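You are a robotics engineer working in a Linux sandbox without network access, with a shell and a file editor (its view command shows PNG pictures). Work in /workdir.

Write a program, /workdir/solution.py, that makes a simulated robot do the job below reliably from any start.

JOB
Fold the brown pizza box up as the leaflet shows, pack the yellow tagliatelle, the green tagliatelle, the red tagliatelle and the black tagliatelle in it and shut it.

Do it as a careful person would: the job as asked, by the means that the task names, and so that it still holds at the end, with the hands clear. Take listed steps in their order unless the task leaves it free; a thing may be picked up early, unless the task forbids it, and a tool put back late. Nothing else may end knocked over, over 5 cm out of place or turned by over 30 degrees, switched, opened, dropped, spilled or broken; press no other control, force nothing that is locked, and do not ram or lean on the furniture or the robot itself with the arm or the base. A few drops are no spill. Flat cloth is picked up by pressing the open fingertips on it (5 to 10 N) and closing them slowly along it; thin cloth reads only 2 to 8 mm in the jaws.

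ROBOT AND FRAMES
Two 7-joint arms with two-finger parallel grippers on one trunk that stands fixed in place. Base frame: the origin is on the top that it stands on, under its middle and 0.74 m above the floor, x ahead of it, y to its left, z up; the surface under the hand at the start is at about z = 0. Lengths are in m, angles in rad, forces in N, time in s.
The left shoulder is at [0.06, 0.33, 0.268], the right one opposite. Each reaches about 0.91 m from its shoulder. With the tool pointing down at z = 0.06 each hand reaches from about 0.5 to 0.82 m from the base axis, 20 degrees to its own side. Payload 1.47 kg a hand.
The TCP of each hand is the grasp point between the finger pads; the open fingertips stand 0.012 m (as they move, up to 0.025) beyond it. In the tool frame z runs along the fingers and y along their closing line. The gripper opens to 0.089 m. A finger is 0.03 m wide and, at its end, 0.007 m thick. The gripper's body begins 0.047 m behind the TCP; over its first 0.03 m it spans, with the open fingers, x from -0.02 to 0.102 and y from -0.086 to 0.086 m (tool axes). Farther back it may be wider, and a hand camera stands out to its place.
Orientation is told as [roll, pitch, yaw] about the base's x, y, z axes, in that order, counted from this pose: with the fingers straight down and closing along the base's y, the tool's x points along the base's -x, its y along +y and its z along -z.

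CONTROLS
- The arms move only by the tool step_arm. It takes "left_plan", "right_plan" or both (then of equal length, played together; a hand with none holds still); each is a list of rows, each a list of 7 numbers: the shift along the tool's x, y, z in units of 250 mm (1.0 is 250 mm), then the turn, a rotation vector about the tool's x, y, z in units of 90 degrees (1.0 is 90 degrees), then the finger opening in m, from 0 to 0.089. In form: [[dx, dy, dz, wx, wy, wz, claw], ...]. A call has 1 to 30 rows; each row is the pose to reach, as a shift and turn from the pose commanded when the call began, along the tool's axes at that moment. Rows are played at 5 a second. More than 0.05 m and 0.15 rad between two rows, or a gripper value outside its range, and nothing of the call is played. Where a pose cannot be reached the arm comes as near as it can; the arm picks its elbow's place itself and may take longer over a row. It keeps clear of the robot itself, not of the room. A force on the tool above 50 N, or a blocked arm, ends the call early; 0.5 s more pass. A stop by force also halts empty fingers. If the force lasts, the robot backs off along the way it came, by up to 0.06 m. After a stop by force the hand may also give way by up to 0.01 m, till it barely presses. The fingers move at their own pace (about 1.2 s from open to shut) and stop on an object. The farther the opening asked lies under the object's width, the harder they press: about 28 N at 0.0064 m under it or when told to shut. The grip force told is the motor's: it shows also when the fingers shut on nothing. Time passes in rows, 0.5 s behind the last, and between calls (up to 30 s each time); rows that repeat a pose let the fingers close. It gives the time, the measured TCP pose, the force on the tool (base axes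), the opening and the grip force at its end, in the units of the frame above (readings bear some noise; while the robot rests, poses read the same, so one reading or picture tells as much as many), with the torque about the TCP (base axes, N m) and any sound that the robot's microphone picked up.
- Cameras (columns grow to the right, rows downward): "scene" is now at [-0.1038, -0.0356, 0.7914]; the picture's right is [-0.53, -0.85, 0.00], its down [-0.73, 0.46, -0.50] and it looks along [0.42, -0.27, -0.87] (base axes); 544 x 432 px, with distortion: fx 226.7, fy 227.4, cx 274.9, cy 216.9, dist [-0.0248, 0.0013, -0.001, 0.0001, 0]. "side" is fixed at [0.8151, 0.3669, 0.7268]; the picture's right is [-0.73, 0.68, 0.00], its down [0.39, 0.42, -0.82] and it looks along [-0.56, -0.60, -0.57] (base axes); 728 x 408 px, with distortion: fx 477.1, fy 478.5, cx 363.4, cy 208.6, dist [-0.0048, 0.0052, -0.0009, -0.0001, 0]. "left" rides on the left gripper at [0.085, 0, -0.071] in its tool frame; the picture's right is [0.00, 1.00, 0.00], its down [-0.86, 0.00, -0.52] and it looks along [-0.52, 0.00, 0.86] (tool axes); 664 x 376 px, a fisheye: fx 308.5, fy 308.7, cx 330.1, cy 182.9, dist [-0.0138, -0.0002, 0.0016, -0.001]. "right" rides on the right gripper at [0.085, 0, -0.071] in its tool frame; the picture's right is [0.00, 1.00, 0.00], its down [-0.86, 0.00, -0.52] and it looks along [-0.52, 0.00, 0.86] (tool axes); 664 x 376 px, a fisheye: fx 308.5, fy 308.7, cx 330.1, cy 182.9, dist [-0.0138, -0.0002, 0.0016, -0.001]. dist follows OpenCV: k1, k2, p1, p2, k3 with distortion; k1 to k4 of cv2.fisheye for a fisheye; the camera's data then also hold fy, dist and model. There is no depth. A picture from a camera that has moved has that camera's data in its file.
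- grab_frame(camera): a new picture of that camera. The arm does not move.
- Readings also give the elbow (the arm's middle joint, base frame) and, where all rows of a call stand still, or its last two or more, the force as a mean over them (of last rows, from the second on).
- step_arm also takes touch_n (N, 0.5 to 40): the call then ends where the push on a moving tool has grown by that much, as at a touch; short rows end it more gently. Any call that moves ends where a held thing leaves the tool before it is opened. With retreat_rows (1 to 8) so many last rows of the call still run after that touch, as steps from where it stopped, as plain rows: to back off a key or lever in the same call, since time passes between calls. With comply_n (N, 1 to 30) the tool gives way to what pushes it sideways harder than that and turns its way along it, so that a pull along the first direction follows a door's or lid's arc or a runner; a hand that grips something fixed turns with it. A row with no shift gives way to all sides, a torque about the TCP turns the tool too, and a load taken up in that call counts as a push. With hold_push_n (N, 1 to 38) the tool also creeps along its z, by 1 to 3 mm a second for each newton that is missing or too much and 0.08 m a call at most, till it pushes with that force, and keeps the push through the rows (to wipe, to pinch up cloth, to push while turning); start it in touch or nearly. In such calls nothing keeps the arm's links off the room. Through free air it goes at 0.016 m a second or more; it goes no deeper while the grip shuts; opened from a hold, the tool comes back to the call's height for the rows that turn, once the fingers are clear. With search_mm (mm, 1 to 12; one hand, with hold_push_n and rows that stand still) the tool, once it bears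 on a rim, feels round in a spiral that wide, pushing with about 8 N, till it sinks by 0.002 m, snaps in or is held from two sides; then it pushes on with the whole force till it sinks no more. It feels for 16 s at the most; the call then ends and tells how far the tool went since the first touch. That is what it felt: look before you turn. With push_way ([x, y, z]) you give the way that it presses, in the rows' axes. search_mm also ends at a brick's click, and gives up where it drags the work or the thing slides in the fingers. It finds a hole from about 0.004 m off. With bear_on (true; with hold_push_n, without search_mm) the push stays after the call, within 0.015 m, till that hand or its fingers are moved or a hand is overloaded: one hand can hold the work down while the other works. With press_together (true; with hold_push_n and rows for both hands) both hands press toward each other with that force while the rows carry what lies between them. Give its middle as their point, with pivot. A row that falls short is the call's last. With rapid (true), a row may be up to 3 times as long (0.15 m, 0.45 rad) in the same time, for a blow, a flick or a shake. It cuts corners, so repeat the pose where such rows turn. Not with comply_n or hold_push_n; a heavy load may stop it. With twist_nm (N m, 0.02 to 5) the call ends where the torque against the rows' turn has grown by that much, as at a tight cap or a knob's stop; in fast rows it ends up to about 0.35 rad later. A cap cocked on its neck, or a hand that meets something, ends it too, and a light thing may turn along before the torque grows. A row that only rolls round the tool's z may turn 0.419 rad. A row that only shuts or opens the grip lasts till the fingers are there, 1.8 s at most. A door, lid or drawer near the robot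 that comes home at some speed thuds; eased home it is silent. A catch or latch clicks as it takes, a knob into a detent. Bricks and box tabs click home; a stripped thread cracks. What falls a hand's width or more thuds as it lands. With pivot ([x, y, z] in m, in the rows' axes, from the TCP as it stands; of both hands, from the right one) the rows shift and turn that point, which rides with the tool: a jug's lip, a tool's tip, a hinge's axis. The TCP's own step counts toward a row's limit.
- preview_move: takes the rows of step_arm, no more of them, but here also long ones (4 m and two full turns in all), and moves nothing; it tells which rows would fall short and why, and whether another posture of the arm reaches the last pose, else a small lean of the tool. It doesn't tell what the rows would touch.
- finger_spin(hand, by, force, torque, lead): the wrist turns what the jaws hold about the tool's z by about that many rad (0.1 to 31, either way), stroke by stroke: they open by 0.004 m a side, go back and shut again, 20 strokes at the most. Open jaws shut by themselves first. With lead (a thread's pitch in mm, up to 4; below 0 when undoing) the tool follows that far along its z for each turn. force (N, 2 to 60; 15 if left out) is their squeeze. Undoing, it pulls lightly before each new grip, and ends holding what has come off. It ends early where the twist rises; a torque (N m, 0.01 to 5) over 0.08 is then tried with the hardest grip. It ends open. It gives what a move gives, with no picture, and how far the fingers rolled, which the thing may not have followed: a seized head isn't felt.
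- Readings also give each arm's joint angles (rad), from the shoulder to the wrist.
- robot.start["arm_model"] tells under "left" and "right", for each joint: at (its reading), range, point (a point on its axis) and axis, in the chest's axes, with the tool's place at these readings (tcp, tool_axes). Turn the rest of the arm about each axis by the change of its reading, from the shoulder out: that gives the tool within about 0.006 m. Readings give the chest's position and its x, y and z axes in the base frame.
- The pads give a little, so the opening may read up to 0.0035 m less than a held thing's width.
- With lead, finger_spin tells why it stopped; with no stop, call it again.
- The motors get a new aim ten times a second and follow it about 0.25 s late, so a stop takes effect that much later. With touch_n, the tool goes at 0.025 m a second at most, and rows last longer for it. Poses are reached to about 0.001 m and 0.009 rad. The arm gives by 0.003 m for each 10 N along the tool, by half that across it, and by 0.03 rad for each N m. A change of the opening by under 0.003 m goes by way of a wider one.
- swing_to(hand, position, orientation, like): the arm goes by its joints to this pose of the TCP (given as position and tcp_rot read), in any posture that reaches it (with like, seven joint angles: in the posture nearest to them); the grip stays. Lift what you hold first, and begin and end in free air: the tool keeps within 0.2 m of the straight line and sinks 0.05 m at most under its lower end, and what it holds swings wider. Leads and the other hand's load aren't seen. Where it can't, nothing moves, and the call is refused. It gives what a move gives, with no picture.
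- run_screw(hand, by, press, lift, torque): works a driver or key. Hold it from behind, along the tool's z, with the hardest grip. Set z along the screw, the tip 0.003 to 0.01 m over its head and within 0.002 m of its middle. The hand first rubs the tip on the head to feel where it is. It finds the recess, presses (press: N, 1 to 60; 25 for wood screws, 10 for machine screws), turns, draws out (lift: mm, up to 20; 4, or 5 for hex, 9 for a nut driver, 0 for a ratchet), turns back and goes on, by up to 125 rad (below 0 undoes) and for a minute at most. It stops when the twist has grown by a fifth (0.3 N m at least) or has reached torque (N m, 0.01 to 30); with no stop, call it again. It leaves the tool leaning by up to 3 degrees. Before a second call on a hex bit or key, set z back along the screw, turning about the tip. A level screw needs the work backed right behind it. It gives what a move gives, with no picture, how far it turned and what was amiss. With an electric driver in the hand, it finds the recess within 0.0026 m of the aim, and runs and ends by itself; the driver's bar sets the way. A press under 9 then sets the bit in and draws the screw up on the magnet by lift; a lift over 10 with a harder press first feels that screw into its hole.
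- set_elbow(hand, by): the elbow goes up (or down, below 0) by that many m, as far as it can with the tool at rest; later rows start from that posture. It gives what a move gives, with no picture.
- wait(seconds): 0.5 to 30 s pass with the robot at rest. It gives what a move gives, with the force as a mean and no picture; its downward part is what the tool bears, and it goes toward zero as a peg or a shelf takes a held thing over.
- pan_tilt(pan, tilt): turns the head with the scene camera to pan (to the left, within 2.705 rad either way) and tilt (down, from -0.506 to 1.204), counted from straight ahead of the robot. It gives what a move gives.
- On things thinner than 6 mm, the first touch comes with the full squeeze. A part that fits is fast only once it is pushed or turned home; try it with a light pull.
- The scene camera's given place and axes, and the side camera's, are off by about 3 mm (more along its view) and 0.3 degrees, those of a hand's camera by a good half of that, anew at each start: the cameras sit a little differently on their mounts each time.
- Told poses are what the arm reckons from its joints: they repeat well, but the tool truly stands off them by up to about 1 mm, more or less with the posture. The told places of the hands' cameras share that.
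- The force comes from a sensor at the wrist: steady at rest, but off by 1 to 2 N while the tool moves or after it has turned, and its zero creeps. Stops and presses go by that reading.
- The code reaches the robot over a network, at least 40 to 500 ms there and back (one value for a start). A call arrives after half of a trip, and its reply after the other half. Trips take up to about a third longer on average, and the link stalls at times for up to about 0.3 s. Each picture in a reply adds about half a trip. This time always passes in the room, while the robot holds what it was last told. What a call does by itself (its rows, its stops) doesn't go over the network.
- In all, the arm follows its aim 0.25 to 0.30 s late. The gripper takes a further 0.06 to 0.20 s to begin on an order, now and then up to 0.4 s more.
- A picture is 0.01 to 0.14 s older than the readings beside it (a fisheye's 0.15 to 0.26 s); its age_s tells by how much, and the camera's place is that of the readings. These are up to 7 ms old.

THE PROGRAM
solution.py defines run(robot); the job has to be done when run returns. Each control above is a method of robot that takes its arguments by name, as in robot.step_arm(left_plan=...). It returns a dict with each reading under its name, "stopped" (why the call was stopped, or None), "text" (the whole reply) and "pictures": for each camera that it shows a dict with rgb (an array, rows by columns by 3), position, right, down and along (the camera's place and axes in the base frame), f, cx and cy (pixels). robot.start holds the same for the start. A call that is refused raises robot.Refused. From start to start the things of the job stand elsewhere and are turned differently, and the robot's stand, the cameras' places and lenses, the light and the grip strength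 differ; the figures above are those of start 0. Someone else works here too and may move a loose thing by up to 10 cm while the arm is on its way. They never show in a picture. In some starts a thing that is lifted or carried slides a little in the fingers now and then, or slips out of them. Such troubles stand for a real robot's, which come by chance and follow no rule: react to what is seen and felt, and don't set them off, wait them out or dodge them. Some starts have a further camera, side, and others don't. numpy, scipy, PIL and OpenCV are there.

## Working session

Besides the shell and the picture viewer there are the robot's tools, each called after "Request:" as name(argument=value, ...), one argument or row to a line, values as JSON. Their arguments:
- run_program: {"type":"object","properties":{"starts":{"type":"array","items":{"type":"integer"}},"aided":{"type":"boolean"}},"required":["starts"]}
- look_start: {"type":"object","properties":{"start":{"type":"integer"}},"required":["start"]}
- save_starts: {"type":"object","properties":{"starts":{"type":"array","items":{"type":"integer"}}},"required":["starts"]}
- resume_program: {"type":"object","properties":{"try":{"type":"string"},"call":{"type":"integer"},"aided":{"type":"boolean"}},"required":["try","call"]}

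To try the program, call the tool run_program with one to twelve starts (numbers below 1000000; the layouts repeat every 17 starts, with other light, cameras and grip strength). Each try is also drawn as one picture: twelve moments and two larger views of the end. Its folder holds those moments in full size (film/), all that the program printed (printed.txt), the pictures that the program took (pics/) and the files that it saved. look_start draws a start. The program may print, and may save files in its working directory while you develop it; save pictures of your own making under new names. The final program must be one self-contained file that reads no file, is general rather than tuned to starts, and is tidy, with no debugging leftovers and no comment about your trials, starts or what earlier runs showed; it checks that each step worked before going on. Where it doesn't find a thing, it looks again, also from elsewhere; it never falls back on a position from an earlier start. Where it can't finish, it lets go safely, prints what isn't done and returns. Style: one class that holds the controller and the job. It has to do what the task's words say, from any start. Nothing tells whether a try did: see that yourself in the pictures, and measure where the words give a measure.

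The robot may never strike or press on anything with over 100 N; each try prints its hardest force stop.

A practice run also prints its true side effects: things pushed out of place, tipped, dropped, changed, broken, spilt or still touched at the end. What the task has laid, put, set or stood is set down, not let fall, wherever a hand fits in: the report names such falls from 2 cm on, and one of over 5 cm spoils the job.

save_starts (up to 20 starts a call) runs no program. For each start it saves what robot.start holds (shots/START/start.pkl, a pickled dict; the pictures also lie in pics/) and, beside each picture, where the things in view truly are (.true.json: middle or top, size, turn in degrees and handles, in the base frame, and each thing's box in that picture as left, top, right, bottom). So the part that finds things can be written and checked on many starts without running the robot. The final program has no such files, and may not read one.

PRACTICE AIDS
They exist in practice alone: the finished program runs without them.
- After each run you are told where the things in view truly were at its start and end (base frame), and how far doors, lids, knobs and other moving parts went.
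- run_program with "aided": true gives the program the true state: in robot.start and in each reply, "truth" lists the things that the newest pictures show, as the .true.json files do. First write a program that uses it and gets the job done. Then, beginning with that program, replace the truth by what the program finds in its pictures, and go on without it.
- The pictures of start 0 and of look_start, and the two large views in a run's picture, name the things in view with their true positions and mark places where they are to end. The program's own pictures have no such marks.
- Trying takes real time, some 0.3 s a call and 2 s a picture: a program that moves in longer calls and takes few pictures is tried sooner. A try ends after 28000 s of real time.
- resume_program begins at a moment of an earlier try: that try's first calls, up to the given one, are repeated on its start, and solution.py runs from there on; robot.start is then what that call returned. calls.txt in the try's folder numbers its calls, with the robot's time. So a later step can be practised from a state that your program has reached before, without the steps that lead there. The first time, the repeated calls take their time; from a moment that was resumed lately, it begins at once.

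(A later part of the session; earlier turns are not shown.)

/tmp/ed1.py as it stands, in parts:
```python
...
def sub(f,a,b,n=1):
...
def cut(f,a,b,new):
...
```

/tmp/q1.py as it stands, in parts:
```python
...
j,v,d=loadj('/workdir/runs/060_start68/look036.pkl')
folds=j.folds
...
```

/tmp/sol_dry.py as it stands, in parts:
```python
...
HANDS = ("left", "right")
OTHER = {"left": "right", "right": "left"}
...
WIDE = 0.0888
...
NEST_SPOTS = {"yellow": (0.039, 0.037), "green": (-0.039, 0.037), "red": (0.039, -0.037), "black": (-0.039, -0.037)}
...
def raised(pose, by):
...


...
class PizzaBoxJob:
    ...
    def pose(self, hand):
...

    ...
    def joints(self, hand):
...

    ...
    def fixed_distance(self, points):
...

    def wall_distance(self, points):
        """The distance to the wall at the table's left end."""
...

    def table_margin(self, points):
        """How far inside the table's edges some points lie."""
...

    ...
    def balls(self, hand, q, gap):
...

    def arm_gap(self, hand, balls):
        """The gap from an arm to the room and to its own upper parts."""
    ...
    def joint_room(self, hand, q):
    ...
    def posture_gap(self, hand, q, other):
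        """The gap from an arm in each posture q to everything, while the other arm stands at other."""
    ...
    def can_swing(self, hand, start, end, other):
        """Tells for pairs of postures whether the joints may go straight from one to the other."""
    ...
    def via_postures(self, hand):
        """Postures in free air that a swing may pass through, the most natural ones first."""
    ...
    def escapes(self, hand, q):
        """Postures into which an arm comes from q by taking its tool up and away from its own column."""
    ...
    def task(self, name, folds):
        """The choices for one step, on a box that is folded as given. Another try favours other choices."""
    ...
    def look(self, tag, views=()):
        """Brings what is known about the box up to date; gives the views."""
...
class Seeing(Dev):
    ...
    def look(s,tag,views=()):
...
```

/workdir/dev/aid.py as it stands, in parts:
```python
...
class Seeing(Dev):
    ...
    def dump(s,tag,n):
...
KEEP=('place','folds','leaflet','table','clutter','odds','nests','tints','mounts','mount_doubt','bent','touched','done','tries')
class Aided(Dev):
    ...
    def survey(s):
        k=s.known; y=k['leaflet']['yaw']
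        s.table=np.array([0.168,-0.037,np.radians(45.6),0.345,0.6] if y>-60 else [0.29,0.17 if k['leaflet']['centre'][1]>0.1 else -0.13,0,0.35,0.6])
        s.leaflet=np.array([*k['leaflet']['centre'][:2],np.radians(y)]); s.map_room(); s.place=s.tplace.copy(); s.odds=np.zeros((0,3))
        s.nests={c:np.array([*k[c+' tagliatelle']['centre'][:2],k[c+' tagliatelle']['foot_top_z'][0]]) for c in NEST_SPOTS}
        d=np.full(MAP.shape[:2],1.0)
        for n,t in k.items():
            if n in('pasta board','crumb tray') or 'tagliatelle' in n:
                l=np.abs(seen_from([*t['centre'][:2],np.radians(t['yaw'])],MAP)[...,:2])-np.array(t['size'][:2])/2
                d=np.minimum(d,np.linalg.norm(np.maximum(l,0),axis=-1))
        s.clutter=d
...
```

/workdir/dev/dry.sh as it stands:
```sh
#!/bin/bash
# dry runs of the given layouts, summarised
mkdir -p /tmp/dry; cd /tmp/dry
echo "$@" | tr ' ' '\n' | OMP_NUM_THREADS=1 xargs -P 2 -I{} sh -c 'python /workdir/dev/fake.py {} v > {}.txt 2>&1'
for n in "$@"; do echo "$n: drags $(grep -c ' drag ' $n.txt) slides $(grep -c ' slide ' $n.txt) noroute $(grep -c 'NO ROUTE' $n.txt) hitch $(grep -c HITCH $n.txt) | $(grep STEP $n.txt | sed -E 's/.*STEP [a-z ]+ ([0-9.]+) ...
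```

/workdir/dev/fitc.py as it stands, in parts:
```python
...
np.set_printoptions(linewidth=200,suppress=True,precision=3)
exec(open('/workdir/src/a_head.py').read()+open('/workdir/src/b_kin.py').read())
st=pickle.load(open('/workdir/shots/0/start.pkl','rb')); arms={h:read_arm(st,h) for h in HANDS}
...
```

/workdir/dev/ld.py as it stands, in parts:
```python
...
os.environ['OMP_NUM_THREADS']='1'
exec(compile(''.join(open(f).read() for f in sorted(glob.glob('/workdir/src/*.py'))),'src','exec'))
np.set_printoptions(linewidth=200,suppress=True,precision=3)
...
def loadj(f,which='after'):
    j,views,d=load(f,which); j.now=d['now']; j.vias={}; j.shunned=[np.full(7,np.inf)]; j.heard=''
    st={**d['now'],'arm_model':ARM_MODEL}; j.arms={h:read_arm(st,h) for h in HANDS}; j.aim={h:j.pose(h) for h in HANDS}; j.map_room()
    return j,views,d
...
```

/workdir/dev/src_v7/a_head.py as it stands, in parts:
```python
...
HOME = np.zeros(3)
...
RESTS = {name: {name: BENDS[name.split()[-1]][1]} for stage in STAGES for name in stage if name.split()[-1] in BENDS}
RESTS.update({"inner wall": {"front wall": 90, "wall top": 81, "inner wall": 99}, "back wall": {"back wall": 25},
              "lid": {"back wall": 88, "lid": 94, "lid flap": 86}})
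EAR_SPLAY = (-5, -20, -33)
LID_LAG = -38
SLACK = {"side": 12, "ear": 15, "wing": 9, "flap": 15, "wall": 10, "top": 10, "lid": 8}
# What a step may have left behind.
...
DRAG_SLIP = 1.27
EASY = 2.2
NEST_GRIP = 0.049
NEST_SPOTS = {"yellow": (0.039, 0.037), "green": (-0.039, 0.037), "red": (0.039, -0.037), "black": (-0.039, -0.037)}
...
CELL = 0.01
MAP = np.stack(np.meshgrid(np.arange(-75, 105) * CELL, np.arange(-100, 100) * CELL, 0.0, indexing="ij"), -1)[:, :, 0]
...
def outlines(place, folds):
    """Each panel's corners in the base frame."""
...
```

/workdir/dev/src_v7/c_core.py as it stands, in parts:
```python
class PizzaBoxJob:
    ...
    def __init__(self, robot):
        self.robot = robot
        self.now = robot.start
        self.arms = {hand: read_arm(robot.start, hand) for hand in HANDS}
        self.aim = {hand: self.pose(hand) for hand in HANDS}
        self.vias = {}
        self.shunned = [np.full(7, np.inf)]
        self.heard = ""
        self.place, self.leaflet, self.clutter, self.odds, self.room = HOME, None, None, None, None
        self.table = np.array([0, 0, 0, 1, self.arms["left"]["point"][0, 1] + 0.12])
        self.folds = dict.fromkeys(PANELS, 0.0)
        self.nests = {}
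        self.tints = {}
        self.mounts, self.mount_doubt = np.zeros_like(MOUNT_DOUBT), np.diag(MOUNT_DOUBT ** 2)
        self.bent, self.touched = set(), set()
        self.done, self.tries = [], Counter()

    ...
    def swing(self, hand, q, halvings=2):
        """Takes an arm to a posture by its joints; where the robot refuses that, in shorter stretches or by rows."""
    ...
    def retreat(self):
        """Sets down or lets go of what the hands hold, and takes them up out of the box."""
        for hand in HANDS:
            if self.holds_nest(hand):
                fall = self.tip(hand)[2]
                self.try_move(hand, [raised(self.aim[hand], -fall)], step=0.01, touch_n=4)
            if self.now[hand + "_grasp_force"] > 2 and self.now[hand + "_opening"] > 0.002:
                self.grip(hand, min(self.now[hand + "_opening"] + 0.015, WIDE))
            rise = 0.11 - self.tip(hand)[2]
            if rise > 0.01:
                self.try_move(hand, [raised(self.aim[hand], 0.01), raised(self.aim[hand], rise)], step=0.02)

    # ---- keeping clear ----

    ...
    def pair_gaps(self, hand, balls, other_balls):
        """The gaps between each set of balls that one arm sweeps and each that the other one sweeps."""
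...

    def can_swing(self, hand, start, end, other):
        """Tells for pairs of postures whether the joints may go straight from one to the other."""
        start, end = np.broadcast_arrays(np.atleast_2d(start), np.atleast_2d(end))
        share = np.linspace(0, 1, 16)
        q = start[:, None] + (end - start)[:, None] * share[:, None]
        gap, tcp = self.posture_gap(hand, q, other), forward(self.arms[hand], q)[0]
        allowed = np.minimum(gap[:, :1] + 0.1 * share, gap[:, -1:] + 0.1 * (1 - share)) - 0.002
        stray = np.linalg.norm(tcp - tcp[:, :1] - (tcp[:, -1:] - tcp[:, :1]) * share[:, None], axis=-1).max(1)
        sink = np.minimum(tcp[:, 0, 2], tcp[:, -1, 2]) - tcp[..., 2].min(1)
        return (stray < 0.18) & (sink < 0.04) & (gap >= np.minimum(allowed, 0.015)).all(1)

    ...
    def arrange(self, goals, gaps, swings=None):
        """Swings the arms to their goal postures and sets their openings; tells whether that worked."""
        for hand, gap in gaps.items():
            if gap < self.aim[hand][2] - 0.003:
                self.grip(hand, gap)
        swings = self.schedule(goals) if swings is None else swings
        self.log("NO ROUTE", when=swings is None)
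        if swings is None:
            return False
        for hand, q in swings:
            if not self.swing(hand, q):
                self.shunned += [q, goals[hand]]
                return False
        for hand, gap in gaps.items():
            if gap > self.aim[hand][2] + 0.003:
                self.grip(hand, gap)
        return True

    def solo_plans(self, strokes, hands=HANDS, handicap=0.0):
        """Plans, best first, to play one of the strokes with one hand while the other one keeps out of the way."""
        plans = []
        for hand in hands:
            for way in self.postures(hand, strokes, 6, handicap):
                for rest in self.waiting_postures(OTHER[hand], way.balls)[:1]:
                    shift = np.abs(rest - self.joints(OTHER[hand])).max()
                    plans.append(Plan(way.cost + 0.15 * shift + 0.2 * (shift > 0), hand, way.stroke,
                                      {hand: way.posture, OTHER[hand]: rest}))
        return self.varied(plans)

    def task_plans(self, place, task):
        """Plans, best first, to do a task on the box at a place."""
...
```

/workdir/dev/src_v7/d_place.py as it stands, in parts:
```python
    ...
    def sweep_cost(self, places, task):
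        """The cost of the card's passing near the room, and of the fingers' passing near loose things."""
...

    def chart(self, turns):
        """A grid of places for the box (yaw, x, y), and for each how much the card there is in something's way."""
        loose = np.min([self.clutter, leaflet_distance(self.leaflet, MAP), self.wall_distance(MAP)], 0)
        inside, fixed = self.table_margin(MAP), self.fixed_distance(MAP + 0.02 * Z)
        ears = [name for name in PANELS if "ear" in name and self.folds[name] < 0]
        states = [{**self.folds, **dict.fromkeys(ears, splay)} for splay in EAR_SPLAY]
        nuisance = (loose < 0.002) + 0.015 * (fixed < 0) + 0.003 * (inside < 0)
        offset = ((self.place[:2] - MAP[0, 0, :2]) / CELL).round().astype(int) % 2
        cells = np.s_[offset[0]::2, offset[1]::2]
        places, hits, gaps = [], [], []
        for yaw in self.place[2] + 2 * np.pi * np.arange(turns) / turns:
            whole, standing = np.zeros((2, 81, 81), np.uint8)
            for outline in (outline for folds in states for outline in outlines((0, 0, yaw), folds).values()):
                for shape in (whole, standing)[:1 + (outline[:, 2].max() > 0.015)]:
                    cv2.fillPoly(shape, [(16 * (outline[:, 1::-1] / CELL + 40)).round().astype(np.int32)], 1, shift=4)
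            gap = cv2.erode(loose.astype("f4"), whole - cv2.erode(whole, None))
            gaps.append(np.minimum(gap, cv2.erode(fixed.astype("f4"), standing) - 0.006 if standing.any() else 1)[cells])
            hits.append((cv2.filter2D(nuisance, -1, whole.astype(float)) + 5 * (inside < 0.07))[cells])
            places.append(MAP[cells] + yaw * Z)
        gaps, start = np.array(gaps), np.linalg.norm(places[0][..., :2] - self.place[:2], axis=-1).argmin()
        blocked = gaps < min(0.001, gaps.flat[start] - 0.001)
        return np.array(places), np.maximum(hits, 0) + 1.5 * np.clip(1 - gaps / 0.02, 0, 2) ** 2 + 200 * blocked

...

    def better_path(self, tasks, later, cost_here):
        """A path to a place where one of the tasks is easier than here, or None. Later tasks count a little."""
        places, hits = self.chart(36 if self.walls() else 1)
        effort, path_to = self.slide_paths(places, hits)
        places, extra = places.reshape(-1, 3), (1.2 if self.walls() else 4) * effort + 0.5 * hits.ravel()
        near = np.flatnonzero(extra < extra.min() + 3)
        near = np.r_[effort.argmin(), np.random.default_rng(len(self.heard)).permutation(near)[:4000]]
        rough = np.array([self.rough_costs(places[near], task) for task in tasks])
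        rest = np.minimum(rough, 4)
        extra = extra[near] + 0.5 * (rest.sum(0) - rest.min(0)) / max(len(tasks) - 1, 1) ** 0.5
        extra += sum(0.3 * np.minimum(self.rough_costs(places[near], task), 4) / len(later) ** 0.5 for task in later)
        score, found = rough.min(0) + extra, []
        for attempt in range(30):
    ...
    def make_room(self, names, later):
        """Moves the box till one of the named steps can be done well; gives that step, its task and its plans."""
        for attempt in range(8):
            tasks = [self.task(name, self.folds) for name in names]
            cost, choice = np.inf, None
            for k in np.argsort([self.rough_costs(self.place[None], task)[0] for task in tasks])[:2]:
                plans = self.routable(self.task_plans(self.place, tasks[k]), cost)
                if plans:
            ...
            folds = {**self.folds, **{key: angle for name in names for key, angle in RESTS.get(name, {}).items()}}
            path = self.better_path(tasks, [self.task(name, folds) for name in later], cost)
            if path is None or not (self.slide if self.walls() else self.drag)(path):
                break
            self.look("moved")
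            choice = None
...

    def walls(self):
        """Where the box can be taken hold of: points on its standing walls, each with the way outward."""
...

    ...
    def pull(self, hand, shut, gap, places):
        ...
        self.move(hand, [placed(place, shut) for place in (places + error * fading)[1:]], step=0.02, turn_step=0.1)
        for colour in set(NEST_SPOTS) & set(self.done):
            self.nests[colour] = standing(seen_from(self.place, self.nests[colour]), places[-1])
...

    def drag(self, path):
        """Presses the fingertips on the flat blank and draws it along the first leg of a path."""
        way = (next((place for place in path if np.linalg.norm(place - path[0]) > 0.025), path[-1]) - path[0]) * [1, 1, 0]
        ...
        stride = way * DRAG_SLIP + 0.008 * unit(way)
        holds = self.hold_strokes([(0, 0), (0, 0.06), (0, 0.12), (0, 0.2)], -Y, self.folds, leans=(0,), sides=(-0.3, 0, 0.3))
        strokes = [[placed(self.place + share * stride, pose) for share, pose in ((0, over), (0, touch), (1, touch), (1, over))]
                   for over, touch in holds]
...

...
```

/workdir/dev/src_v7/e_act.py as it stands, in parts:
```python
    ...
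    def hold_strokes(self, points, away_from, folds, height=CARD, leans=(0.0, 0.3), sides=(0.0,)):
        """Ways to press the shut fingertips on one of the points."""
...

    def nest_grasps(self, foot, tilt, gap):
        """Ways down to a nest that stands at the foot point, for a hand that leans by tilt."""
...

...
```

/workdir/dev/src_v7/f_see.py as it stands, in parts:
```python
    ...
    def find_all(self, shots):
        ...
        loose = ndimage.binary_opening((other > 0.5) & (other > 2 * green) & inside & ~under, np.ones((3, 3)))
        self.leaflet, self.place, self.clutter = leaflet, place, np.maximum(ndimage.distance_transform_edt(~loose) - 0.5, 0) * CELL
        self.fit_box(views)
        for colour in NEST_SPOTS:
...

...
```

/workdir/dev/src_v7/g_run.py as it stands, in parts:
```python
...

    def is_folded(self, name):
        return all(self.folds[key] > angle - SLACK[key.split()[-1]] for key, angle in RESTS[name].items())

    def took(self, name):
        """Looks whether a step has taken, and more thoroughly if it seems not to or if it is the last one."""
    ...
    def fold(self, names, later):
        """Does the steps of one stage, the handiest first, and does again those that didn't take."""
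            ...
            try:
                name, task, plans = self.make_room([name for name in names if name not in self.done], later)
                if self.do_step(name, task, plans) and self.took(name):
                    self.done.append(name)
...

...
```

View /workdir/pics/m.png

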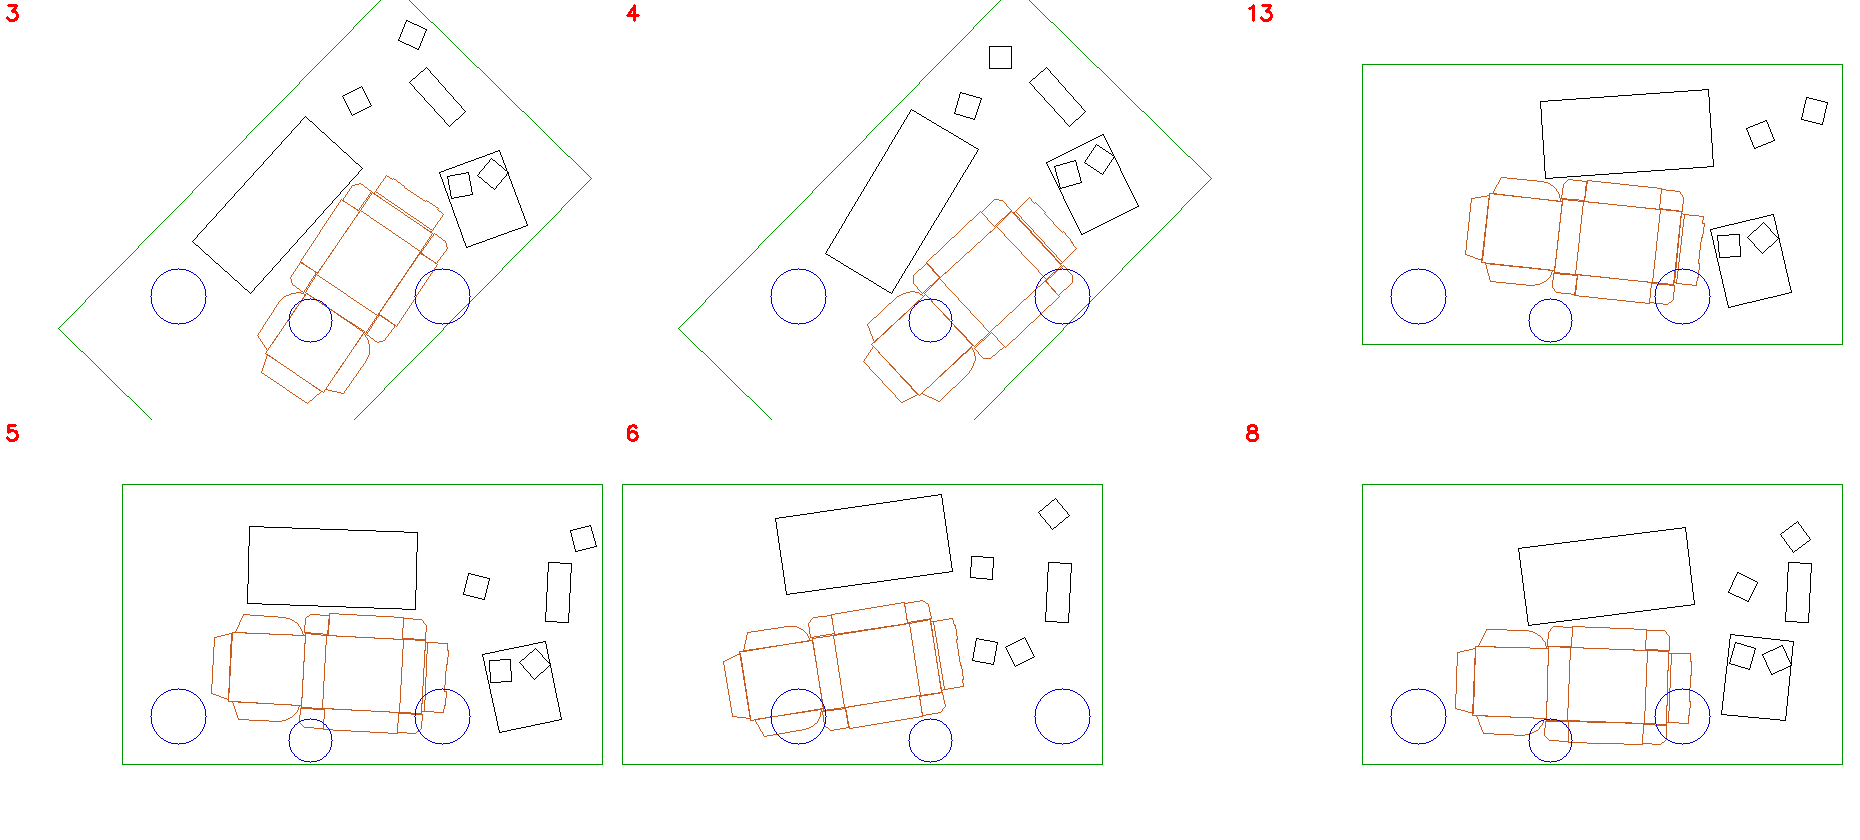

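```bash
cd /workdir; sed -i "s#/workdir/src/##g" /tmp/e.py; python /tmp/e.py; cat > /tmp/e.py <<'E'
exec(open('/tmp/ed1.py').read())
f='d_place.py'
sub(f,'''    def chart(self, turns):
        """A grid of places for the box (yaw, x, y), and for each how much the card there is in something's way."""''','''    def chart(self, turns, squeeze):
        """A grid of places for the box (yaw, x, y), and for each how much the card there is in something's way.

        The card may brush what is in its way by as much as the squeeze.
        """''')
sub(f,'''self.wall_distance(MAP)], 0)
        inside, fixed = self.table_margin(MAP), self.fixed_distance(MAP + 0.02 * Z)''','''self.wall_distance(MAP)], 0) + squeeze
        inside, fixed = self.table_margin(MAP), self.fixed_distance(MAP + 0.02 * Z) + squeeze''')
sub(f,'''    def better_path(self, tasks, later, cost_here):''','''    def better_path(self, tasks, later, cost_here, squeeze):''')
sub(f,'''self.chart(36 if self.walls() else 1)''','''self.chart(36 if self.walls() else 1, squeeze)''')
sub(f,'''            path = self.better_path(tasks, [self.task(name, folds) for name in later], cost)
            if path is None or not (self.slide if self.walls() else self.drag)(path):
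                break
''','''            next_tasks = [self.task(name, folds) for name in later]
            paths = (self.better_path(tasks, next_tasks, cost, squeeze) for squeeze in SQUEEZES[:None if cost > HARD else 1])
            if not any(path is not None and (self.slide if self.walls() else self.drag)(path) for path in paths):
                break
''')
sub('a_head.py','''EASY = 2.2
''','''EASY, HARD = 2.2, 5.0
SQUEEZES = (0.0, 0.01, 0.02)
''')
sub('f_see.py','''        self.leaflet, self.place, self.clutter = leaflet, place, np.maximum(ndimage.distance_transform_edt(~loose) - 0.5, 0) * CELL
''','''        self.leaflet, self.place = leaflet, place
        self.clutter = CELL * np.where(loose, 0.5 - ndimage.distance_transform_edt(loose), ndimage.distance_transform_edt(~loose) - 0.5)
''')
s=open('/workdir/dev/aid.py').read()
s=s.replace("d=np.minimum(d,np.linalg.norm(np.maximum(l,0),axis=-1))","d=np.minimum(d,np.linalg.norm(np.maximum(l,0),axis=-1)+np.minimum(l.max(-1),0))")
open('/workdir/dev/aid.py','w').write(s)
f='g_run.py'
sub(f,'''    def is_folded(self, name):
''','''    def is_folded(self, name):
        if name == "back wall":
            return outlines(HOME, self.folds)["lid"][:, 2].max() > LID_CLEAR
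''')
sub('a_head.py','''LID_LAG = -38
''','''LID_LAG, LID_CLEAR = -38, 0.04
''')
sub('a_head.py','''"back wall": {"back wall": 25},''','''"back wall": {"back wall": 20},''')
E
python /tmp/e.py; dev/mk.sh dev/x0.py; (timeout 300 dev/dry.sh 13 8); grep -v candidate /tmp/dry/13.txt | head -30 | cut -c1-120
```

```text
13: drags 1 slides 5 noroute 0 hitch 0 | 2.79 2.43 0.64 0.88 1.92 0.8 2.37 1.17 1.33 1.7 1.05 1.93 | OK real 53 sim 440 
8: drags 1 slides 5 noroute 0 hitch 0 | 1.52 2.64 1.22 0.82 2.16 2.09 1.42 0.75 2.63 1.99 1.03 2.8 | OK real 67 sim 461 
0    here right side 4.89
2    drag 0.28 left [ 0.18  -0.13  -6.044]
9    here right side 2.79
18    STEP right side 2.79 left 18 [-0.108  0.007  0.03 ]
35    here None inf
39    slide 0.87 left 1 [  0.32    0.19  -76.049] 9
51    here left side 2.43
56    STEP left side 2.43 left 8 [ 0.018 -0.007  0.03 ]
73    here right front ear 0.64
77    STEP right front ear 0.64 right 2 [-0.005  0.067  0.028]
85    here left back ear 0.88
88    STEP left back ear 0.88 left 12 [ 0.055 -0.06   0.027]
96    here right back ear 1.92
104    STEP right back ear 1.92 left 1 [ 0.052 -0.068  0.031]
114    here None inf
118    slide 0.6 right 1 [  0.32    0.15  -46.047] 1
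124    here left front ear 0.8
129    STEP left front ear 0.8 right 12 [-0.052  0.068  0.031]
139    here inner wall 2.37
146    STEP inner wall 2.37 right 2 [0.    0.079 0.03 ]
170    pinch 0.007 [ 0  0 25]
176    here lid flap 1.17
189    STEP lid flap 1.17 left 6 [0.031 0.166 0.03 ]
206    here right lid wing 2.34
208    slide 0.22 right 1 [  0.26    0.11  -46.047] 1
214    here right lid wing 1.33
223    STEP right lid wing 1.33 right 21 [-0.053  0.255  0.027]
241    here left lid wing 2.8
244    slide 0.43 right 1 [  0.18    0.11  -66.048] 1
250    here left lid wing 1.7
```

```bash
cd /workdir; cat dev/src_v7/*.py dev/model.py dev/aid.py > /tmp/sol7.py; cat >> /tmp/sol7.py <<'E'
class Tr(Aided):
    def slide(s,path):
        ok=super().slide(path)
        if not ok:
            pickle.dump(dict(shots=[],after={k:getattr(s,k) for k in KEEP},now={k:v for k,v in s.now.items() if k not in('pictures','truth')},path=path),open('/tmp/trap%d.pkl'%s.now['clock'],'wb'))
            if s.now['clock']>55: raise SystemExit
        return ok
def run(robot): Tr(robot).run()
E
SOL=/tmp/sol7.py OMP_NUM_THREADS=1 timeout 400 python dev/fake.py 13 v | grep -v candidate; ls /tmp/trap*
```

```text
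0    here right side 4.94
2    drag 0.28 left [ 0.18  -0.13  -6.044]
9    here left side 2.75
17    STEP left side 2.75 left 45 [ 0.115 -0.031  0.028]
35    here right side 6.28
44    STEP right side 6.28 right 48 [-0.055 -0.031  0.03 ]
61    here None inf
61 HITCH there is no room to work on the box
63 NO ROUTE
63 NO ROUTE
63 NO ROUTE
63 NO ROUTE
63 NO ROUTE
63 NO ROUTE
63    here None inf
63 HITCH there is no room to work on the box
63 NO ROUTE
63 NO ROUTE
63 NO ROUTE
63 NO ROUTE
63 NO ROUTE
63 NO ROUTE
63    here None inf
63 HITCH there is no room to work on the box
63 NO ROUTE
63 NO ROUTE
63 NO ROUTE
63 NO ROUTE
63 NO ROUTE
63 NO ROUTE
63    here None inf
63 HITCH there is no room to work on the box
63 NO ROUTE
63 NO ROUTE
63 NO ROUTE
63 NO ROUTE
63 NO ROUTE
63 NO ROUTE
63    here None inf
63 HITCH there is no room to work on the box
63 NO ROUTE
63 NO ROUTE
63 NO ROUTE
63 NO ROUTE
63 NO ROUTE
63 NO ROUTE
63    here None inf
63 HITCH there is no room to work on the box
63 NO ROUTE
63 NO ROUTE
63 NO ROUTE
63 NO ROUTE
63 NO ROUTE
63 NO ROUTE
63    here None inf
/tmp/trap34.pkl
```

```bash
cd /workdir; python - <<'E'
s=open('/tmp/sol7.py').read(); s=s[:s.index('class Tr(')]+'''class Tr(Aided):
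    def better_path(s,*a):
        pickle.dump(dict(shots=[],after={k:getattr(s,k) for k in KEEP},now={k:v for k,v in s.now.items() if k not in('pictures','truth')}),open('/tmp/trap%d.pkl'%s.now['clock'],'wb'))
        if s.now['clock']>55: raise SystemExit
        return super().better_path(*a)
def run(robot): Tr(robot).run()
'''
open('/tmp/sol7.py','w').write(s)
E
SOL=/tmp/sol7.py OMP_NUM_THREADS=1 timeout 400 python dev/fake.py 13 v | grep -v candidate | tail -1; ls /tmp/trap*; cat > /tmp/q2.py <<'E'
exec(open('/workdir/dev/ld.py').read())
for f in sorted(glob.glob('/tmp/trap[36]*.pkl')):
    j,v,d=loadj(f); print(f,j.place)
    for h in HANDS:
        q=j.joints(h); o=j.joints(OTHER[h]); print(h,q,j.pose(h)[0],'gap',j.posture_gap(h,q,o),'arm',j.arm_gap(h,j.balls(h,q,0)),'room',j.joint_room(h,q))
        e=j.escapes(h,q); ok=(j.joint_room(h,e)>0.1)&(j.posture_gap(h,e,o)>0.015); print('  esc',ok.sum(),j.can_swing(h,q,e,o).sum(),(ok&j.can_swing(h,q,e,o)).sum(),'vias',j.can_swing(h,q,j.via_postures(h),o).sum())
E
python /tmp/q2.py
```

```text
61    here None inf
/tmp/trap0.pkl
/tmp/trap34.pkl
/tmp/trap61.pkl
/tmp/trap34.pkl [ 0.18  -0.13  -0.105]
left [ 0.278  0.623  1.339  2.128 -0.726  0.991 -1.227] [ 0.089 -0.146  0.114] gap 0.031236330755141147 arm 0.057818414481965556 room 0.8215346989057295
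  esc 7 2 2 vias 36
right [ 0.892 -0.318 -0.439  2.675  0.082  0.981  2.26 ] [ 0.292 -0.173  0.114] gap 0.03353351712226868 arm 0.0713779822857748 room 0.27511340027025577
  esc 11 15 11 vias 32
/tmp/trap61.pkl [ 0.18  -0.13  -0.105]
left [ 1.14   0.259  0.438  2.091 -0.522  0.917 -1.65 ] [ 0.122 -0.155  0.116] gap 0.00740409278869629 arm 0.03864240502264317 room 0.8593274416310543
  esc 6 0 0 vias 0
right [ 2.228 -1.14  -1.245  2.721 -1.064  1.292  0.34 ] [ 0.215 -0.083  0.104] gap 0.007404092550277713 arm 0.07145380917179886 room 0.22915958339125853
  esc 5 0 0 vias 3
```

```bash
cd /workdir; cat > /tmp/e.py <<'E'
exec(open('/tmp/ed1.py').read())
f='d_place.py'
sub(f,'''    def better_path(self, tasks, later, cost_here, squeeze):''','''    def better_path(self, tasks, later, cost_here, turning, squeeze):''')
sub(f,'''self.chart(36 if self.walls() else 1, squeeze)''','''self.chart(36 if turning else 1, squeeze)''')
sub(f,'''(1.2 if self.walls() else 4) * effort''','''(1.2 if turning else 4) * effort''')
cut(f,'''            next_tasks = [self.task(name, folds) for name in later]''','''            self.look("moved")''','''            if not self.move_box(tasks, [self.task(name, folds) for name in later], cost):
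                break
''')
sub(f,'''    def walls(self):''','''    def move_box(self, tasks, later, cost_here):
        """Slides or drags the box toward a better place; the worse it stands, the more ways are tried."""
        ways = list(itertools.product(SQUEEZES, (True, False) if self.walls() else (False,)))
        for squeeze, turning in ways if cost_here > HARD else ways[:1]:
            path = self.better_path(tasks, later, cost_here, turning, squeeze)
            if path is not None and (self.slide if turning else self.drag)(path):
                return True
        return False

    def walls(self):''')
sub(f,'''"""Presses the fingertips on the flat blank and draws it along the first leg of a path."""''','''"""Presses the fingertips on the box's base and draws it along the first leg of a path."""''')
sub(f,'''        holds = self.hold_strokes([(0, 0), (0, 0.06), (0, 0.12), (0, 0.2)], -Y, self.folds, leans=(0,), sides=(-0.3, 0, 0.3))
''','''        points = [(0, 0), (0, 0.06), (0, 0.12), (0, 0.2)] if self.folds["back wall"] < 5 else [(0, 0)]
        holds = self.hold_strokes(points, -Y, self.folds, leans=(0,), sides=(-0.3, 0, 0.3))
''')
sub(f,'''        for squeeze, turning in ways if''','''        ways = [way for way in ways if way[1] or not self.packed()]
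        for squeeze, turning in ways if''')
sub(f,'''        for colour in set(NEST_SPOTS) & set(self.done):''','''        for colour in self.packed():''')
sub('e_act.py','''        if not set(NEST_SPOTS) & set(self.done):''','''        if not self.packed():''')
sub('e_act.py','''    def nest_grasps(''','''    def packed(self):
        return [colour for colour in NEST_SPOTS if colour in self.done]

    def nest_grasps(''')
f='c_core.py'
sub(f,'''        self.vias = {}
        self.shunned''','''        self.vias, self.trail = {}, []
        self.shunned''')
sub(f,'''    def can_swing(self, hand, start, end, other):''','''    def can_swing(self, hand, start, end, other, margin=0.015):''')
sub(f,'''np.minimum(allowed, 0.015)''','''np.minimum(allowed, margin)''')
sub(f,'''        for hand, q in swings:
            if not self.swing(hand, q):
                self.shunned += [q, goals[hand]]
                return False
''','''        self.trail = []
        for hand, q in swings:
            self.trail.append((hand, self.joints(hand)))
            if not self.swing(hand, q):
                self.shunned += [q, goals[hand]]
                return False
        self.trail += goals.items()
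''')
sub(f,'''    def solo_plans(''','''    def back_out(self):
        """If the arms stand close together, takes them back through the postures by which they came."""
        while self.trail and self.pair_gaps("left", *([self.balls(hand, self.joints(hand), WIDE)] for hand in HANDS)) < 0.04:
            hand, q = self.trail.pop()
            if not (self.can_swing(hand, self.joints(hand), q, self.joints(OTHER[hand]), 0.0)[0] and self.swing(hand, q)):
                return

    def solo_plans(''')
sub(f,'''raised(self.aim[hand], rise)], step=0.02)
''','''raised(self.aim[hand], rise)], step=0.02)
        self.back_out()
''')
f='g_run.py'
sub(f,'''            try:
                name, task, plans''','''            if "lid" in names and not self.is_folded("back wall"):
                self.done.remove("back wall")
                self.fold(("back wall",), names)
            try:
                name, task, plans''')
s=open('/workdir/dev/ld.py').read().replace("j.vias={};","j.vias={}; j.trail=[];"); open('/workdir/dev/ld.py','w').write(s)
E
python /tmp/e.py; dev/mk.sh dev/x0.py; cat > /tmp/q3.py <<'E'
exec(open('/workdir/dev/ld.py').read())
import time
j,v,d=loadj('/workdir/runs/060_start74/look010.pkl')
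names=['left back ear','left front ear']
tasks=[j.task(n,j.folds) for n in names]
for t in tasks:
    print([ (round(p.cost,2),p.hand,p.stroke) for p in j.task_plans(j.place,t)], j.sweep_cost(j.place,t))
j.trace=lambda *a: print(*a)
for sq in SQUEEZES:
    t0=time.time(); print(sq,j.better_path(tasks,[],np.inf,True,sq),time.time()-t0)
E
python /tmp/q3.py | cut -c1-120
```

```text
[(np.float64(5.02), 'left', np.int64(7)), (np.float64(5.4), 'left', np.int64(7)), (np.float64(5.44), 'left', np.int64(7)
[] 0.14317511086484855
candidate [ 0.23  0.12 -0.51] [7.62  7.901] 2.609374999999924 None
candidate [ 0.23  0.12 -0.51] [7.62  7.901] 2.609374999999924 None
0.0 None 0.3810276985168457
candidate [0.27  0.1   9.491] [1.565 0.443] 1.541989846057032 1.536044057447131
candidate [ 0.37  -0.26  49.494] [0.706 0.496] 1.856442938706675 1.1770859704696672
candidate [ 0.37  -0.24  69.495] [0.679 0.484] 1.9023061307319076 0.8109281419804099
candidate [0.27  0.08  9.491] [1.399 0.499] 1.5470733902665894 1.5659003324068501
candidate [ 0.33  -0.06  19.492] [0.444 2.609] 2.2245126925624508 0.7718928931312408
candidate [ 0.37  -0.3   39.493] [0.828 0.507] 2.0954707986291536 1.2312151282630206
candidate [ 0.47  -0.2   59.495] [1.4   0.517] 2.3552260529887654 0.7285285365582348
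candidate [ 0.29  -0.14   9.491] [0.585 2.919] 2.3879065364713803 1.3053449894962963
0.01 [[ 0.231  0.117 -0.009]
 [ 0.23   0.04  -0.009]
 [ 0.25  -0.02  -0.009]
 [ 0.25  -0.06  -0.009]
 [ 0.25  -0.06   0.166]
 [ 0.27  -0.06   0.166]
 [ 0.29  -0.06   0.34 ]
 [ 0.33  -0.06   0.34 ]
 [ 0.33  -0.1    0.34 ]
 [ 0.35  -0.1    0.515]
 [ 0.35  -0.14   0.515]
 [ 0.37  -0.16   0.515]
 [ 0.37  -0.24   1.213]] 5.359652042388916
candidate [0.27  0.1   9.491] [1.565 0.443] 1.0113360439316792 1.536044057447131
candidate [ 0.37  -0.26  49.494] [0.706 0.496] 1.2189339387063813 1.1770859704696672
candidate [0.27  0.08  9.491] [1.399 0.499] 0.9801795881412367 1.5659003324068501
candidate [ 0.39  -0.24  69.495] [0.989 0.495] 1.4191308101972928 0.8369057433008898
candidate [ 0.33  -0.06  19.492] [0.444 2.609] 1.7308326925624362 0.7718928931312408
candidate [ 0.47  -0.2   59.495] [1.4   0.517] 1.6784860529885965 0.7285285365582348
candidate [ 0.29  0.32 -0.51] [1.728 0.979] 1.2961904122103467 1.8957680168136328
candidate [ 0.37  -0.32  39.493] [1.002 0.515] 1.6307906512014703 1.2066500665084061
0.02 [[ 0.231  0.117 -0.009]
 [ 0.23   0.02  -0.009]
 [ 0.25   0.    -0.009]
 [ 0.25   0.     0.166]
 [ 0.27   0.     0.166]
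 [ 0.31  -0.02   0.34 ]
 [ 0.33  -0.08   0.34 ]
 [ 0.39  -0.24   1.213]] 5.159423351287842
```

```bash
cd /workdir; sed -i 's/^names=/loose=j.clutter<=0; j.clutter=CELL * np.where(loose, 0.5 - ndimage.distance_transform_edt(loose), ndimage.distance_transform_edt(~loose) - 0.5); cv2.imwrite("pics\/m.png",cv2.resize((np.clip(j.clutter*3000+128,0,255)).astype("u1")[::-1,::-1],None,fx=3,fy=3))\nnames=/' /tmp/q3.py; python /tmp/q3.py | cut -c1-120 | tail -32
```

```text
[(np.float64(5.02), 'left', np.int64(7)), (np.float64(5.4), 'left', np.int64(7)), (np.float64(5.44), 'left', np.int64(7)
[] 0.14317511086484855
candidate [ 0.23  0.12 -0.51] [7.62  7.901] 2.609374999999924 None
candidate [ 0.23  0.12 -0.51] [7.62  7.901] 2.609374999999924 None
0.0 None 0.381380558013916
candidate [0.27  0.12  9.491] [2.295 0.651] 2.171543836862903 1.5343236379214338
candidate [ 0.29  0.32 -0.51] [1.728 0.979] 2.2910935789860334 1.8957680168136328
candidate [ 0.27   0.14  19.492] [2.831 0.442] 2.5328428697895653 1.2471034550733828
candidate [0.29  0.2   9.491] [10.551  0.613] 2.89212932842743 1.7626703103096975
candidate [ 0.29  0.3  -0.51] [2.204 0.844] 2.5048750260009753 1.5876968897818577
candidate [0.27  0.14  9.491] [3.185 0.66 ] 2.23837132142919 1.5148584051953844
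candidate [  0.25    0.24  349.516] [12.907  1.047] 2.8692289452386595 1.767233677417001
candidate [ 0.23   0.12  29.492] [1.392 0.572] 3.225418636178233 1.9876266790188768
0.01 [[ 0.231  0.117 -0.009]
 [ 0.25   0.12   0.166]
 [ 0.27   0.12   0.166]] 5.915712118148804
candidate [0.29  0.12  9.491] [1.561 0.452] 1.3937613893867338 1.479958723982005
candidate [ 0.29  0.32 -0.51] [1.728 0.979] 1.2961904122103352 1.8957680168136328
candidate [0.29  0.14  9.491] [1.901 0.543] 1.3800435857473334 1.2558844729399543
candidate [ 0.23   0.12  29.492] [1.392 0.572] 1.9968811361779768 1.9876266790188768
candidate [ 0.29  0.3  -0.51] [2.204 0.844] 1.5099718592252196 1.5876968897818577
candidate [ 0.29   0.1   19.492] [1.293 0.564] 1.5660136024483027 1.115456978830854
candidate [0.29  0.22  9.491] [12.207  0.728] 2.298525984377244 1.4470017957610601
candidate [ 0.23   0.12  39.493] [1.025 0.684] 2.311534935388254 1.8534932162310573
0.02 [[ 0.231  0.117 -0.009]
 [ 0.25   0.14   0.166]
 [ 0.29   0.14   0.166]] 6.238659858703613
```

```bash
cd /workdir; timeout 500 dev/dry.sh 0 1; grep -E "back wall|STEP lid " /tmp/dry/0.txt /tmp/dry/1.txt | cut -c1-120
```

```text
0: drags 2 slides 8 noroute 1 hitch 0 | 1.44 2.55 0.56 0.83 1.32 2.7 1.63 0.92 2.67 2.17 0.98 3.22 | OK real 103 sim 507 
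1: drags 1 slides 8 noroute 0 hitch 0 | 2.97 2.37 2.17 2.26 2.03 1.94 2.67 1.97 1.23 4.14 1.58 2.18 | OK real 129 sim 478 
/tmp/dry/0.txt:229    STEP lid flap 0.92 left 21 [0.031 0.166 0.03 ]
/tmp/dry/0.txt:327    here back wall 0.98
/tmp/dry/0.txt:333    STEP back wall 0.98 left 41 [-0.04   0.008  0.028]
/tmp/dry/0.txt:455    STEP lid 3.22 left 21 [-0.001 -0.103  0.084]
/tmp/dry/1.txt:266    STEP lid flap 1.23 right 9 [0.069 0.169 0.029]
/tmp/dry/1.txt:327    here back wall 1.58
/tmp/dry/1.txt:336    STEP back wall 1.58 left 27 [ 0.    -0.091  0.085]
/tmp/dry/1.txt:436    STEP lid 2.18 left 21 [-0.006 -0.102  0.083]
```

Request:
run_program(
  starts=[85,86,87,90,91,93,96,97,98,99,100,101],
  aided=true,
)

```text
start 85: the program ran to its end; ended at 843 s after 588 calls; force stops 0; side effects: none; picture: runs/061_start85/film.png
truly, at the start (base frame, m): brown pizza box middle [0.136, -0.154, 0.002], turned -1.0 degrees; yellow tagliatelle middle [0.506, -0.5, 0.014], turned 104.0 degrees; brown pizza box inside top [0.136, -0.152, 0.003], turned -1.0 degrees; green tagliatelle middle [0.556, -0.629, 0.014], turned -16.0 degrees; red tagliatelle middle [0.14, -0.465, 0.026], turned -160.0 degrees; black tagliatelle middle [0.184, -0.542, 0.026], turned -120.0 degrees; leaflet middle [0.41, -0.126, 0.133], turned -91.0 degrees; brown pizza box right back ear middle [0.255, -0.033, 0.002], turned to 0.0 degrees (shut 90.0, open 0.0); pasta board middle [0.118, -0.528, 0.006], turned -60.0 degrees; brown pizza box right side middle [0.254, -0.155, 0.002], turned to 0.0 degrees (shut 90.0, open 0.0); brown pizza box right lid wing middle [0.247, 0.089, 0.002], turned to 0.0 degrees (shut 90.0, open 0.0); brown pizza box back wall middle [0.137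, -0.031, 0.002], turned to -0.0 degrees (shut 90.0, open 0.0); brown pizza box right front ear middle [0.253, -0.278, 0.002], turned to -0.0 degrees (shut 90.0, open 0.0); crumb tray middle [0.37, -0.62, 0.01], turned -3.0 degrees; brown pizza box lid middle [0.139, 0.087, 0.002], turned to 0.0 degrees (shut 90.0, open 0.0); brown pizza box front wall middle [0.135, -0.277, 0.002], turned to -0.0 degrees (shut 90.0, open 0.0)
truly, at the end (base frame, m): brown pizza box middle [0.261, 0.195, 0.002], turned -59.0 degrees; yellow tagliatelle middle [0.31, 0.181, 0.017], turned -103.0 degrees; green tagliatelle middle [0.273, 0.251, 0.017], turned 40.0 degrees; brown pizza box wall top middle [0.181, 0.146, 0.055], turned to 79.0 degrees (shut 90.0, open 0.0); brown pizza box inner wall middle [0.184, 0.148, 0.03], turned to 100.1 degrees (shut 90.0, open 0.0); brown pizza box front wall middle [0.178, 0.145, 0.028], turned to 89.6 degrees (shut 90.0, open 0.0); brown pizza box lid flap middle [0.188, 0.151, 0.028], turned to 86.2 degrees (shut 90.0, open 0.0); brown pizza box right front ear middle [0.213, 0.093, 0.028], turned to 89.6 degrees (shut 90.0, open 0.0); brown pizza box back wall middle [0.344, 0.245, 0.028], turned to 87.7 degrees (shut 90.0, open 0.0); brown pizza box left front ear middle [0.149, 0.2, 0.028], turned to 89.6 degrees (shut 90.0, open 0.0); brown pizza box lid middle [0.267, 0.198, 0.052], turned to 93.7 degrees (shut 90.0, open 0.0); brown pizza box right back ear middle [0.373, 0.19, 0.028], turned to 89.5 degrees (shut 90.0, open 0.0); brown pizza box right lid wing middle [0.309, 0.122, 0.031], turned to 89.7 degrees (shut 90.0, open 0.0); brown pizza box right side middle [0.308, 0.116, 0.028], turned to 89.6 degrees (shut 90.0, open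 0.0); brown pizza box left lid wing middle [0.219, 0.271, 0.031], turned to 90.3 degrees (shut 90.0, open 0.0); brown pizza box left side middle [0.213, 0.273, 0.028], turned to 89.5 degrees (shut 90.0, open 0.0)
truly, parts that move: brown pizza box right back ear turns from 90 (shut) to 0 (open) degrees: 0 at the start, -24.6 to 166.1 on the way, 89.5 at the end; brown pizza box right side turns from 90 (shut) to 0 (open) degrees: 0 at the start, 0 to 146.7 on the way, 89.6 at the end; brown pizza box right lid wing turns from 90 (shut) to 0 (open) degrees: 0 at the start, 0 to 151.9 on the way, 89.7 at the end; brown pizza box back wall turns from 90 (shut) to 0 (open) degrees: -0 at the start, -0.7 to 90.5 on the way, 87.7 at the end; brown pizza box right front ear turns from 90 (shut) to 0 (open) degrees: -0 at the start, -24.3 to 155.8 on the way, 89.6 at the end; brown pizza box lid turns from 90 (shut) to 0 (open) degrees: 0 at the start, -3.7 to 93.7 on the way, 93.7 at the end; brown pizza box front wall turns from 90 (shut) to 0 (open) degrees: -0 at the start, -0.2 to 90.5 on the way, 89.6 at the end; brown pizza box lid flap turns from 90 (shut) to 0 (open) degrees: 0 at the start, 0 to 113.3 on the way, 86.2 at the end
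The box is folded, packed and shut.
real 1308 sim 842
rms [1.035 1.101 0.136]

start 86: the program ran to its end; ended at 523 s after 294 calls; force stops 0; side effects: none; picture: runs/061_start86/film.png
truly, at the start (base frame, m): brown pizza box middle [0.142, -0.149, 0.002], turned 6.0 degrees; yellow tagliatelle middle [0.469, -0.36, 0.014], turned 102.0 degrees; brown pizza box inside top [0.142, -0.147, 0.003], turned 6.0 degrees; green tagliatelle middle [0.559, -0.579, 0.014], turned 37.0 degrees; red tagliatelle middle [0.181, -0.47, 0.026], turned 176.0 degrees; black tagliatelle middle [0.19, -0.557, 0.026], turned -144.0 degrees; leaflet middle [0.447, -0.06, 0.133], turned -80.0 degrees; brown pizza box right side middle [0.26, -0.137, 0.002], turned to 0.0 degrees (shut 90.0, open 0.0); brown pizza box right back ear middle [0.247, -0.015, 0.002], turned to 0.0 degrees (shut 90.0, open 0.0); brown pizza box right front ear middle [0.272, -0.259, 0.002], turned to -0.0 degrees (shut 90.0, open 0.0); brown pizza box right lid wing middle [0.225, 0.105, 0.002], turned to 0.0 degrees (shut 90.0, open 0.0); pasta board middle [0.136, -0.519, 0.006], turned -84.0 degrees; brown pizza box back wall middle [0.13, -0.027, 0.002], turned to -0.0 degrees (shut 90.0, open 0.0); brown pizza box front wall middle [0.154, -0.272, 0.002], turned to -0.0 degrees (shut 90.0, open 0.0)
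truly, at the end (base frame, m): brown pizza box middle [0.286, -0.317, 0.002], turned 25.0 degrees; yellow tagliatelle middle [0.469, -0.36, 0.014], turned 102.0 degrees; brown pizza box inside top [0.285, -0.316, 0.003], turned 25.0 degrees; green tagliatelle middle [0.559, -0.579, 0.014], turned 37.0 degrees; red tagliatelle middle [0.18, -0.479, 0.026], turned 174.0 degrees; black tagliatelle middle [0.186, -0.567, 0.026], turned -146.0 degrees; brown pizza box inner wall middle [0.345, -0.444, 0.068], turned to 12.8 degrees (shut 90.0, open 0.0); brown pizza box wall top middle [0.344, -0.443, 0.039], turned to 35.8 degrees (shut 90.0, open 0.0); brown pizza box right front ear middle [0.387, -0.378, 0.031], turned to 82.4 degrees (shut 90.0, open 0.0); brown pizza box right back ear middle [0.305, -0.2, 0.031], turned to 79.2 degrees (shut 90.0, open 0.0); brown pizza box front wall middle [0.335, -0.423, 0.019], turned to 39.7 degrees (shut 90.0, open 0.0); brown pizza box left front ear middle [0.267, -0.433, 0.032], turned to 81.9 degrees (shut 90.0, open 0.0); brown pizza box left back ear middle [0.185, -0.256, 0.032], turned to 80.6 degrees (shut 90.0, open 0.0); brown pizza box lid middle [0.185, -0.098, 0.002], turned to 0.1 degrees (shut 90.0, open 0.0); brown pizza box back wall middle [0.234, -0.205, 0.002], turned to -0.1 degrees (shut 90.0, open 0.0); brown pizza box right lid wing middle [0.281, -0.05, 0.002], turned to 0.0 degrees (shut 90.0, open 0.0)
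truly, parts that move: brown pizza box right side turns from 90 (shut) to 0 (open) degrees: 0 at the start, 0 to 147.8 on the way, 83.2 at the end; brown pizza box right back ear turns from 90 (shut) to 0 (open) degrees: 0 at the start, -27.8 to 157.9 on the way, 79.2 at the end; brown pizza box right front ear turns from 90 (shut) to 0 (open) degrees: -0 at the start, -27.5 to 163.4 on the way, 82.4 at the end; brown pizza box right lid wing turns from 90 (shut) to 0 (open) degrees: 0 at the start, 0 to 0 on the way, 0 at the end; brown pizza box back wall turns from 90 (shut) to 0 (open) degrees: -0 at the start, -0.2 to 0.5 on the way, -0.1 at the end; brown pizza box front wall turns from 90 (shut) to 0 (open) degrees: -0 at the start, -0.1 to 75.5 on the way, 39.7 at the end; brown pizza box inner wall turns from 90 (shut) to 0 (open) degrees: -0 at the start, -0 to 38.2 on the way, 12.8 at the end; brown pizza box wall top turns from 90 (shut) to 0 (open) degrees: -0 at the start, -0 to 62.9 on the way, 35.8 at the end
Not finished: could not fold the inner wall.
real 1048 sim 522
rms [0.948 0.856 0.162]

start 87: the program ran to its end; ended at 735 s after 502 calls; force stops 0; side effects: none; picture: runs/061_start87/film.png
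truly, at the start (base frame, m): brown pizza box middle [0.11, -0.165, 0.002], turned 2.0 degrees; yellow tagliatelle middle [0.391, -0.491, 0.014], turned 91.0 degrees; brown pizza box inside top [0.11, -0.163, 0.003], turned 2.0 degrees; green tagliatelle middle [0.558, -0.528, 0.014], turned 1.0 degrees; red tagliatelle middle [0.14, -0.466, 0.026], turned 175.0 degrees; black tagliatelle middle [0.147, -0.554, 0.026], turned -145.0 degrees; leaflet middle [0.51, -0.165, 0.133], turned -94.0 degrees; brown pizza box right back ear middle [0.224, -0.038, 0.002], turned to 0.0 degrees (shut 90.0, open 0.0); brown pizza box right side middle [0.228, -0.161, 0.002], turned to 0.0 degrees (shut 90.0, open 0.0); brown pizza box right lid wing middle [0.21, 0.084, 0.002], turned to 0.0 degrees (shut 90.0, open 0.0); pasta board middle [0.094, -0.514, 0.006], turned -85.0 degrees; brown pizza box right front ear middle [0.232, -0.283, 0.002], turned to -0.0 degrees (shut 90.0, open 0.0); brown pizza box back wall middle [0.106, -0.041, 0.002], turned to -0.0 degrees (shut 90.0, open 0.0); crumb tray middle [0.37, -0.62, 0.01], turned -3.0 degrees; brown pizza box lid middle [0.102, 0.077, 0.002], turned to 0.0 degrees (shut 90.0, open 0.0)
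truly, at the end (base frame, m): brown pizza box middle [0.277, -0.191, 0.002], turned 0.0 degrees; yellow tagliatelle middle [0.32, -0.153, 0.017], turned 107.0 degrees; brown pizza box inside top [0.277, -0.189, 0.003], turned 0.0 degrees; green tagliatelle middle [0.238, -0.15, 0.017], turned -100.0 degrees; red tagliatelle middle [0.317, -0.225, 0.017], turned -16.0 degrees; black tagliatelle middle [0.239, -0.227, 0.017], turned -36.0 degrees; brown pizza box wall top middle [0.277, -0.284, 0.055], turned to 79.6 degrees (shut 90.0, open 0.0); brown pizza box right front ear middle [0.34, -0.284, 0.028], turned to 89.6 degrees (shut 90.0, open 0.0); brown pizza box front wall middle [0.277, -0.287, 0.028], turned to 89.6 degrees (shut 90.0, open 0.0); brown pizza box inner wall middle [0.277, -0.28, 0.03], turned to 99.5 degrees (shut 90.0, open 0.0); brown pizza box lid flap middle [0.277, -0.276, 0.03], turned to 86.6 degrees (shut 90.0, open 0.0); brown pizza box back wall middle [0.277, -0.093, 0.028], turned to 87.7 degrees (shut 90.0, open 0.0); brown pizza box left back ear middle [0.215, -0.097, 0.028], turned to 89.5 degrees (shut 90.0, open 0.0); brown pizza box left front ear middle [0.215, -0.284, 0.028], turned to 89.6 degrees (shut 90.0, open 0.0); brown pizza box lid middle [0.277, -0.183, 0.053], turned to 93.2 degrees (shut 90.0, open 0.0); brown pizza box right lid wing middle [0.365, -0.187, 0.032], turned to 88.0 degrees (shut 90.0, open 0.0)
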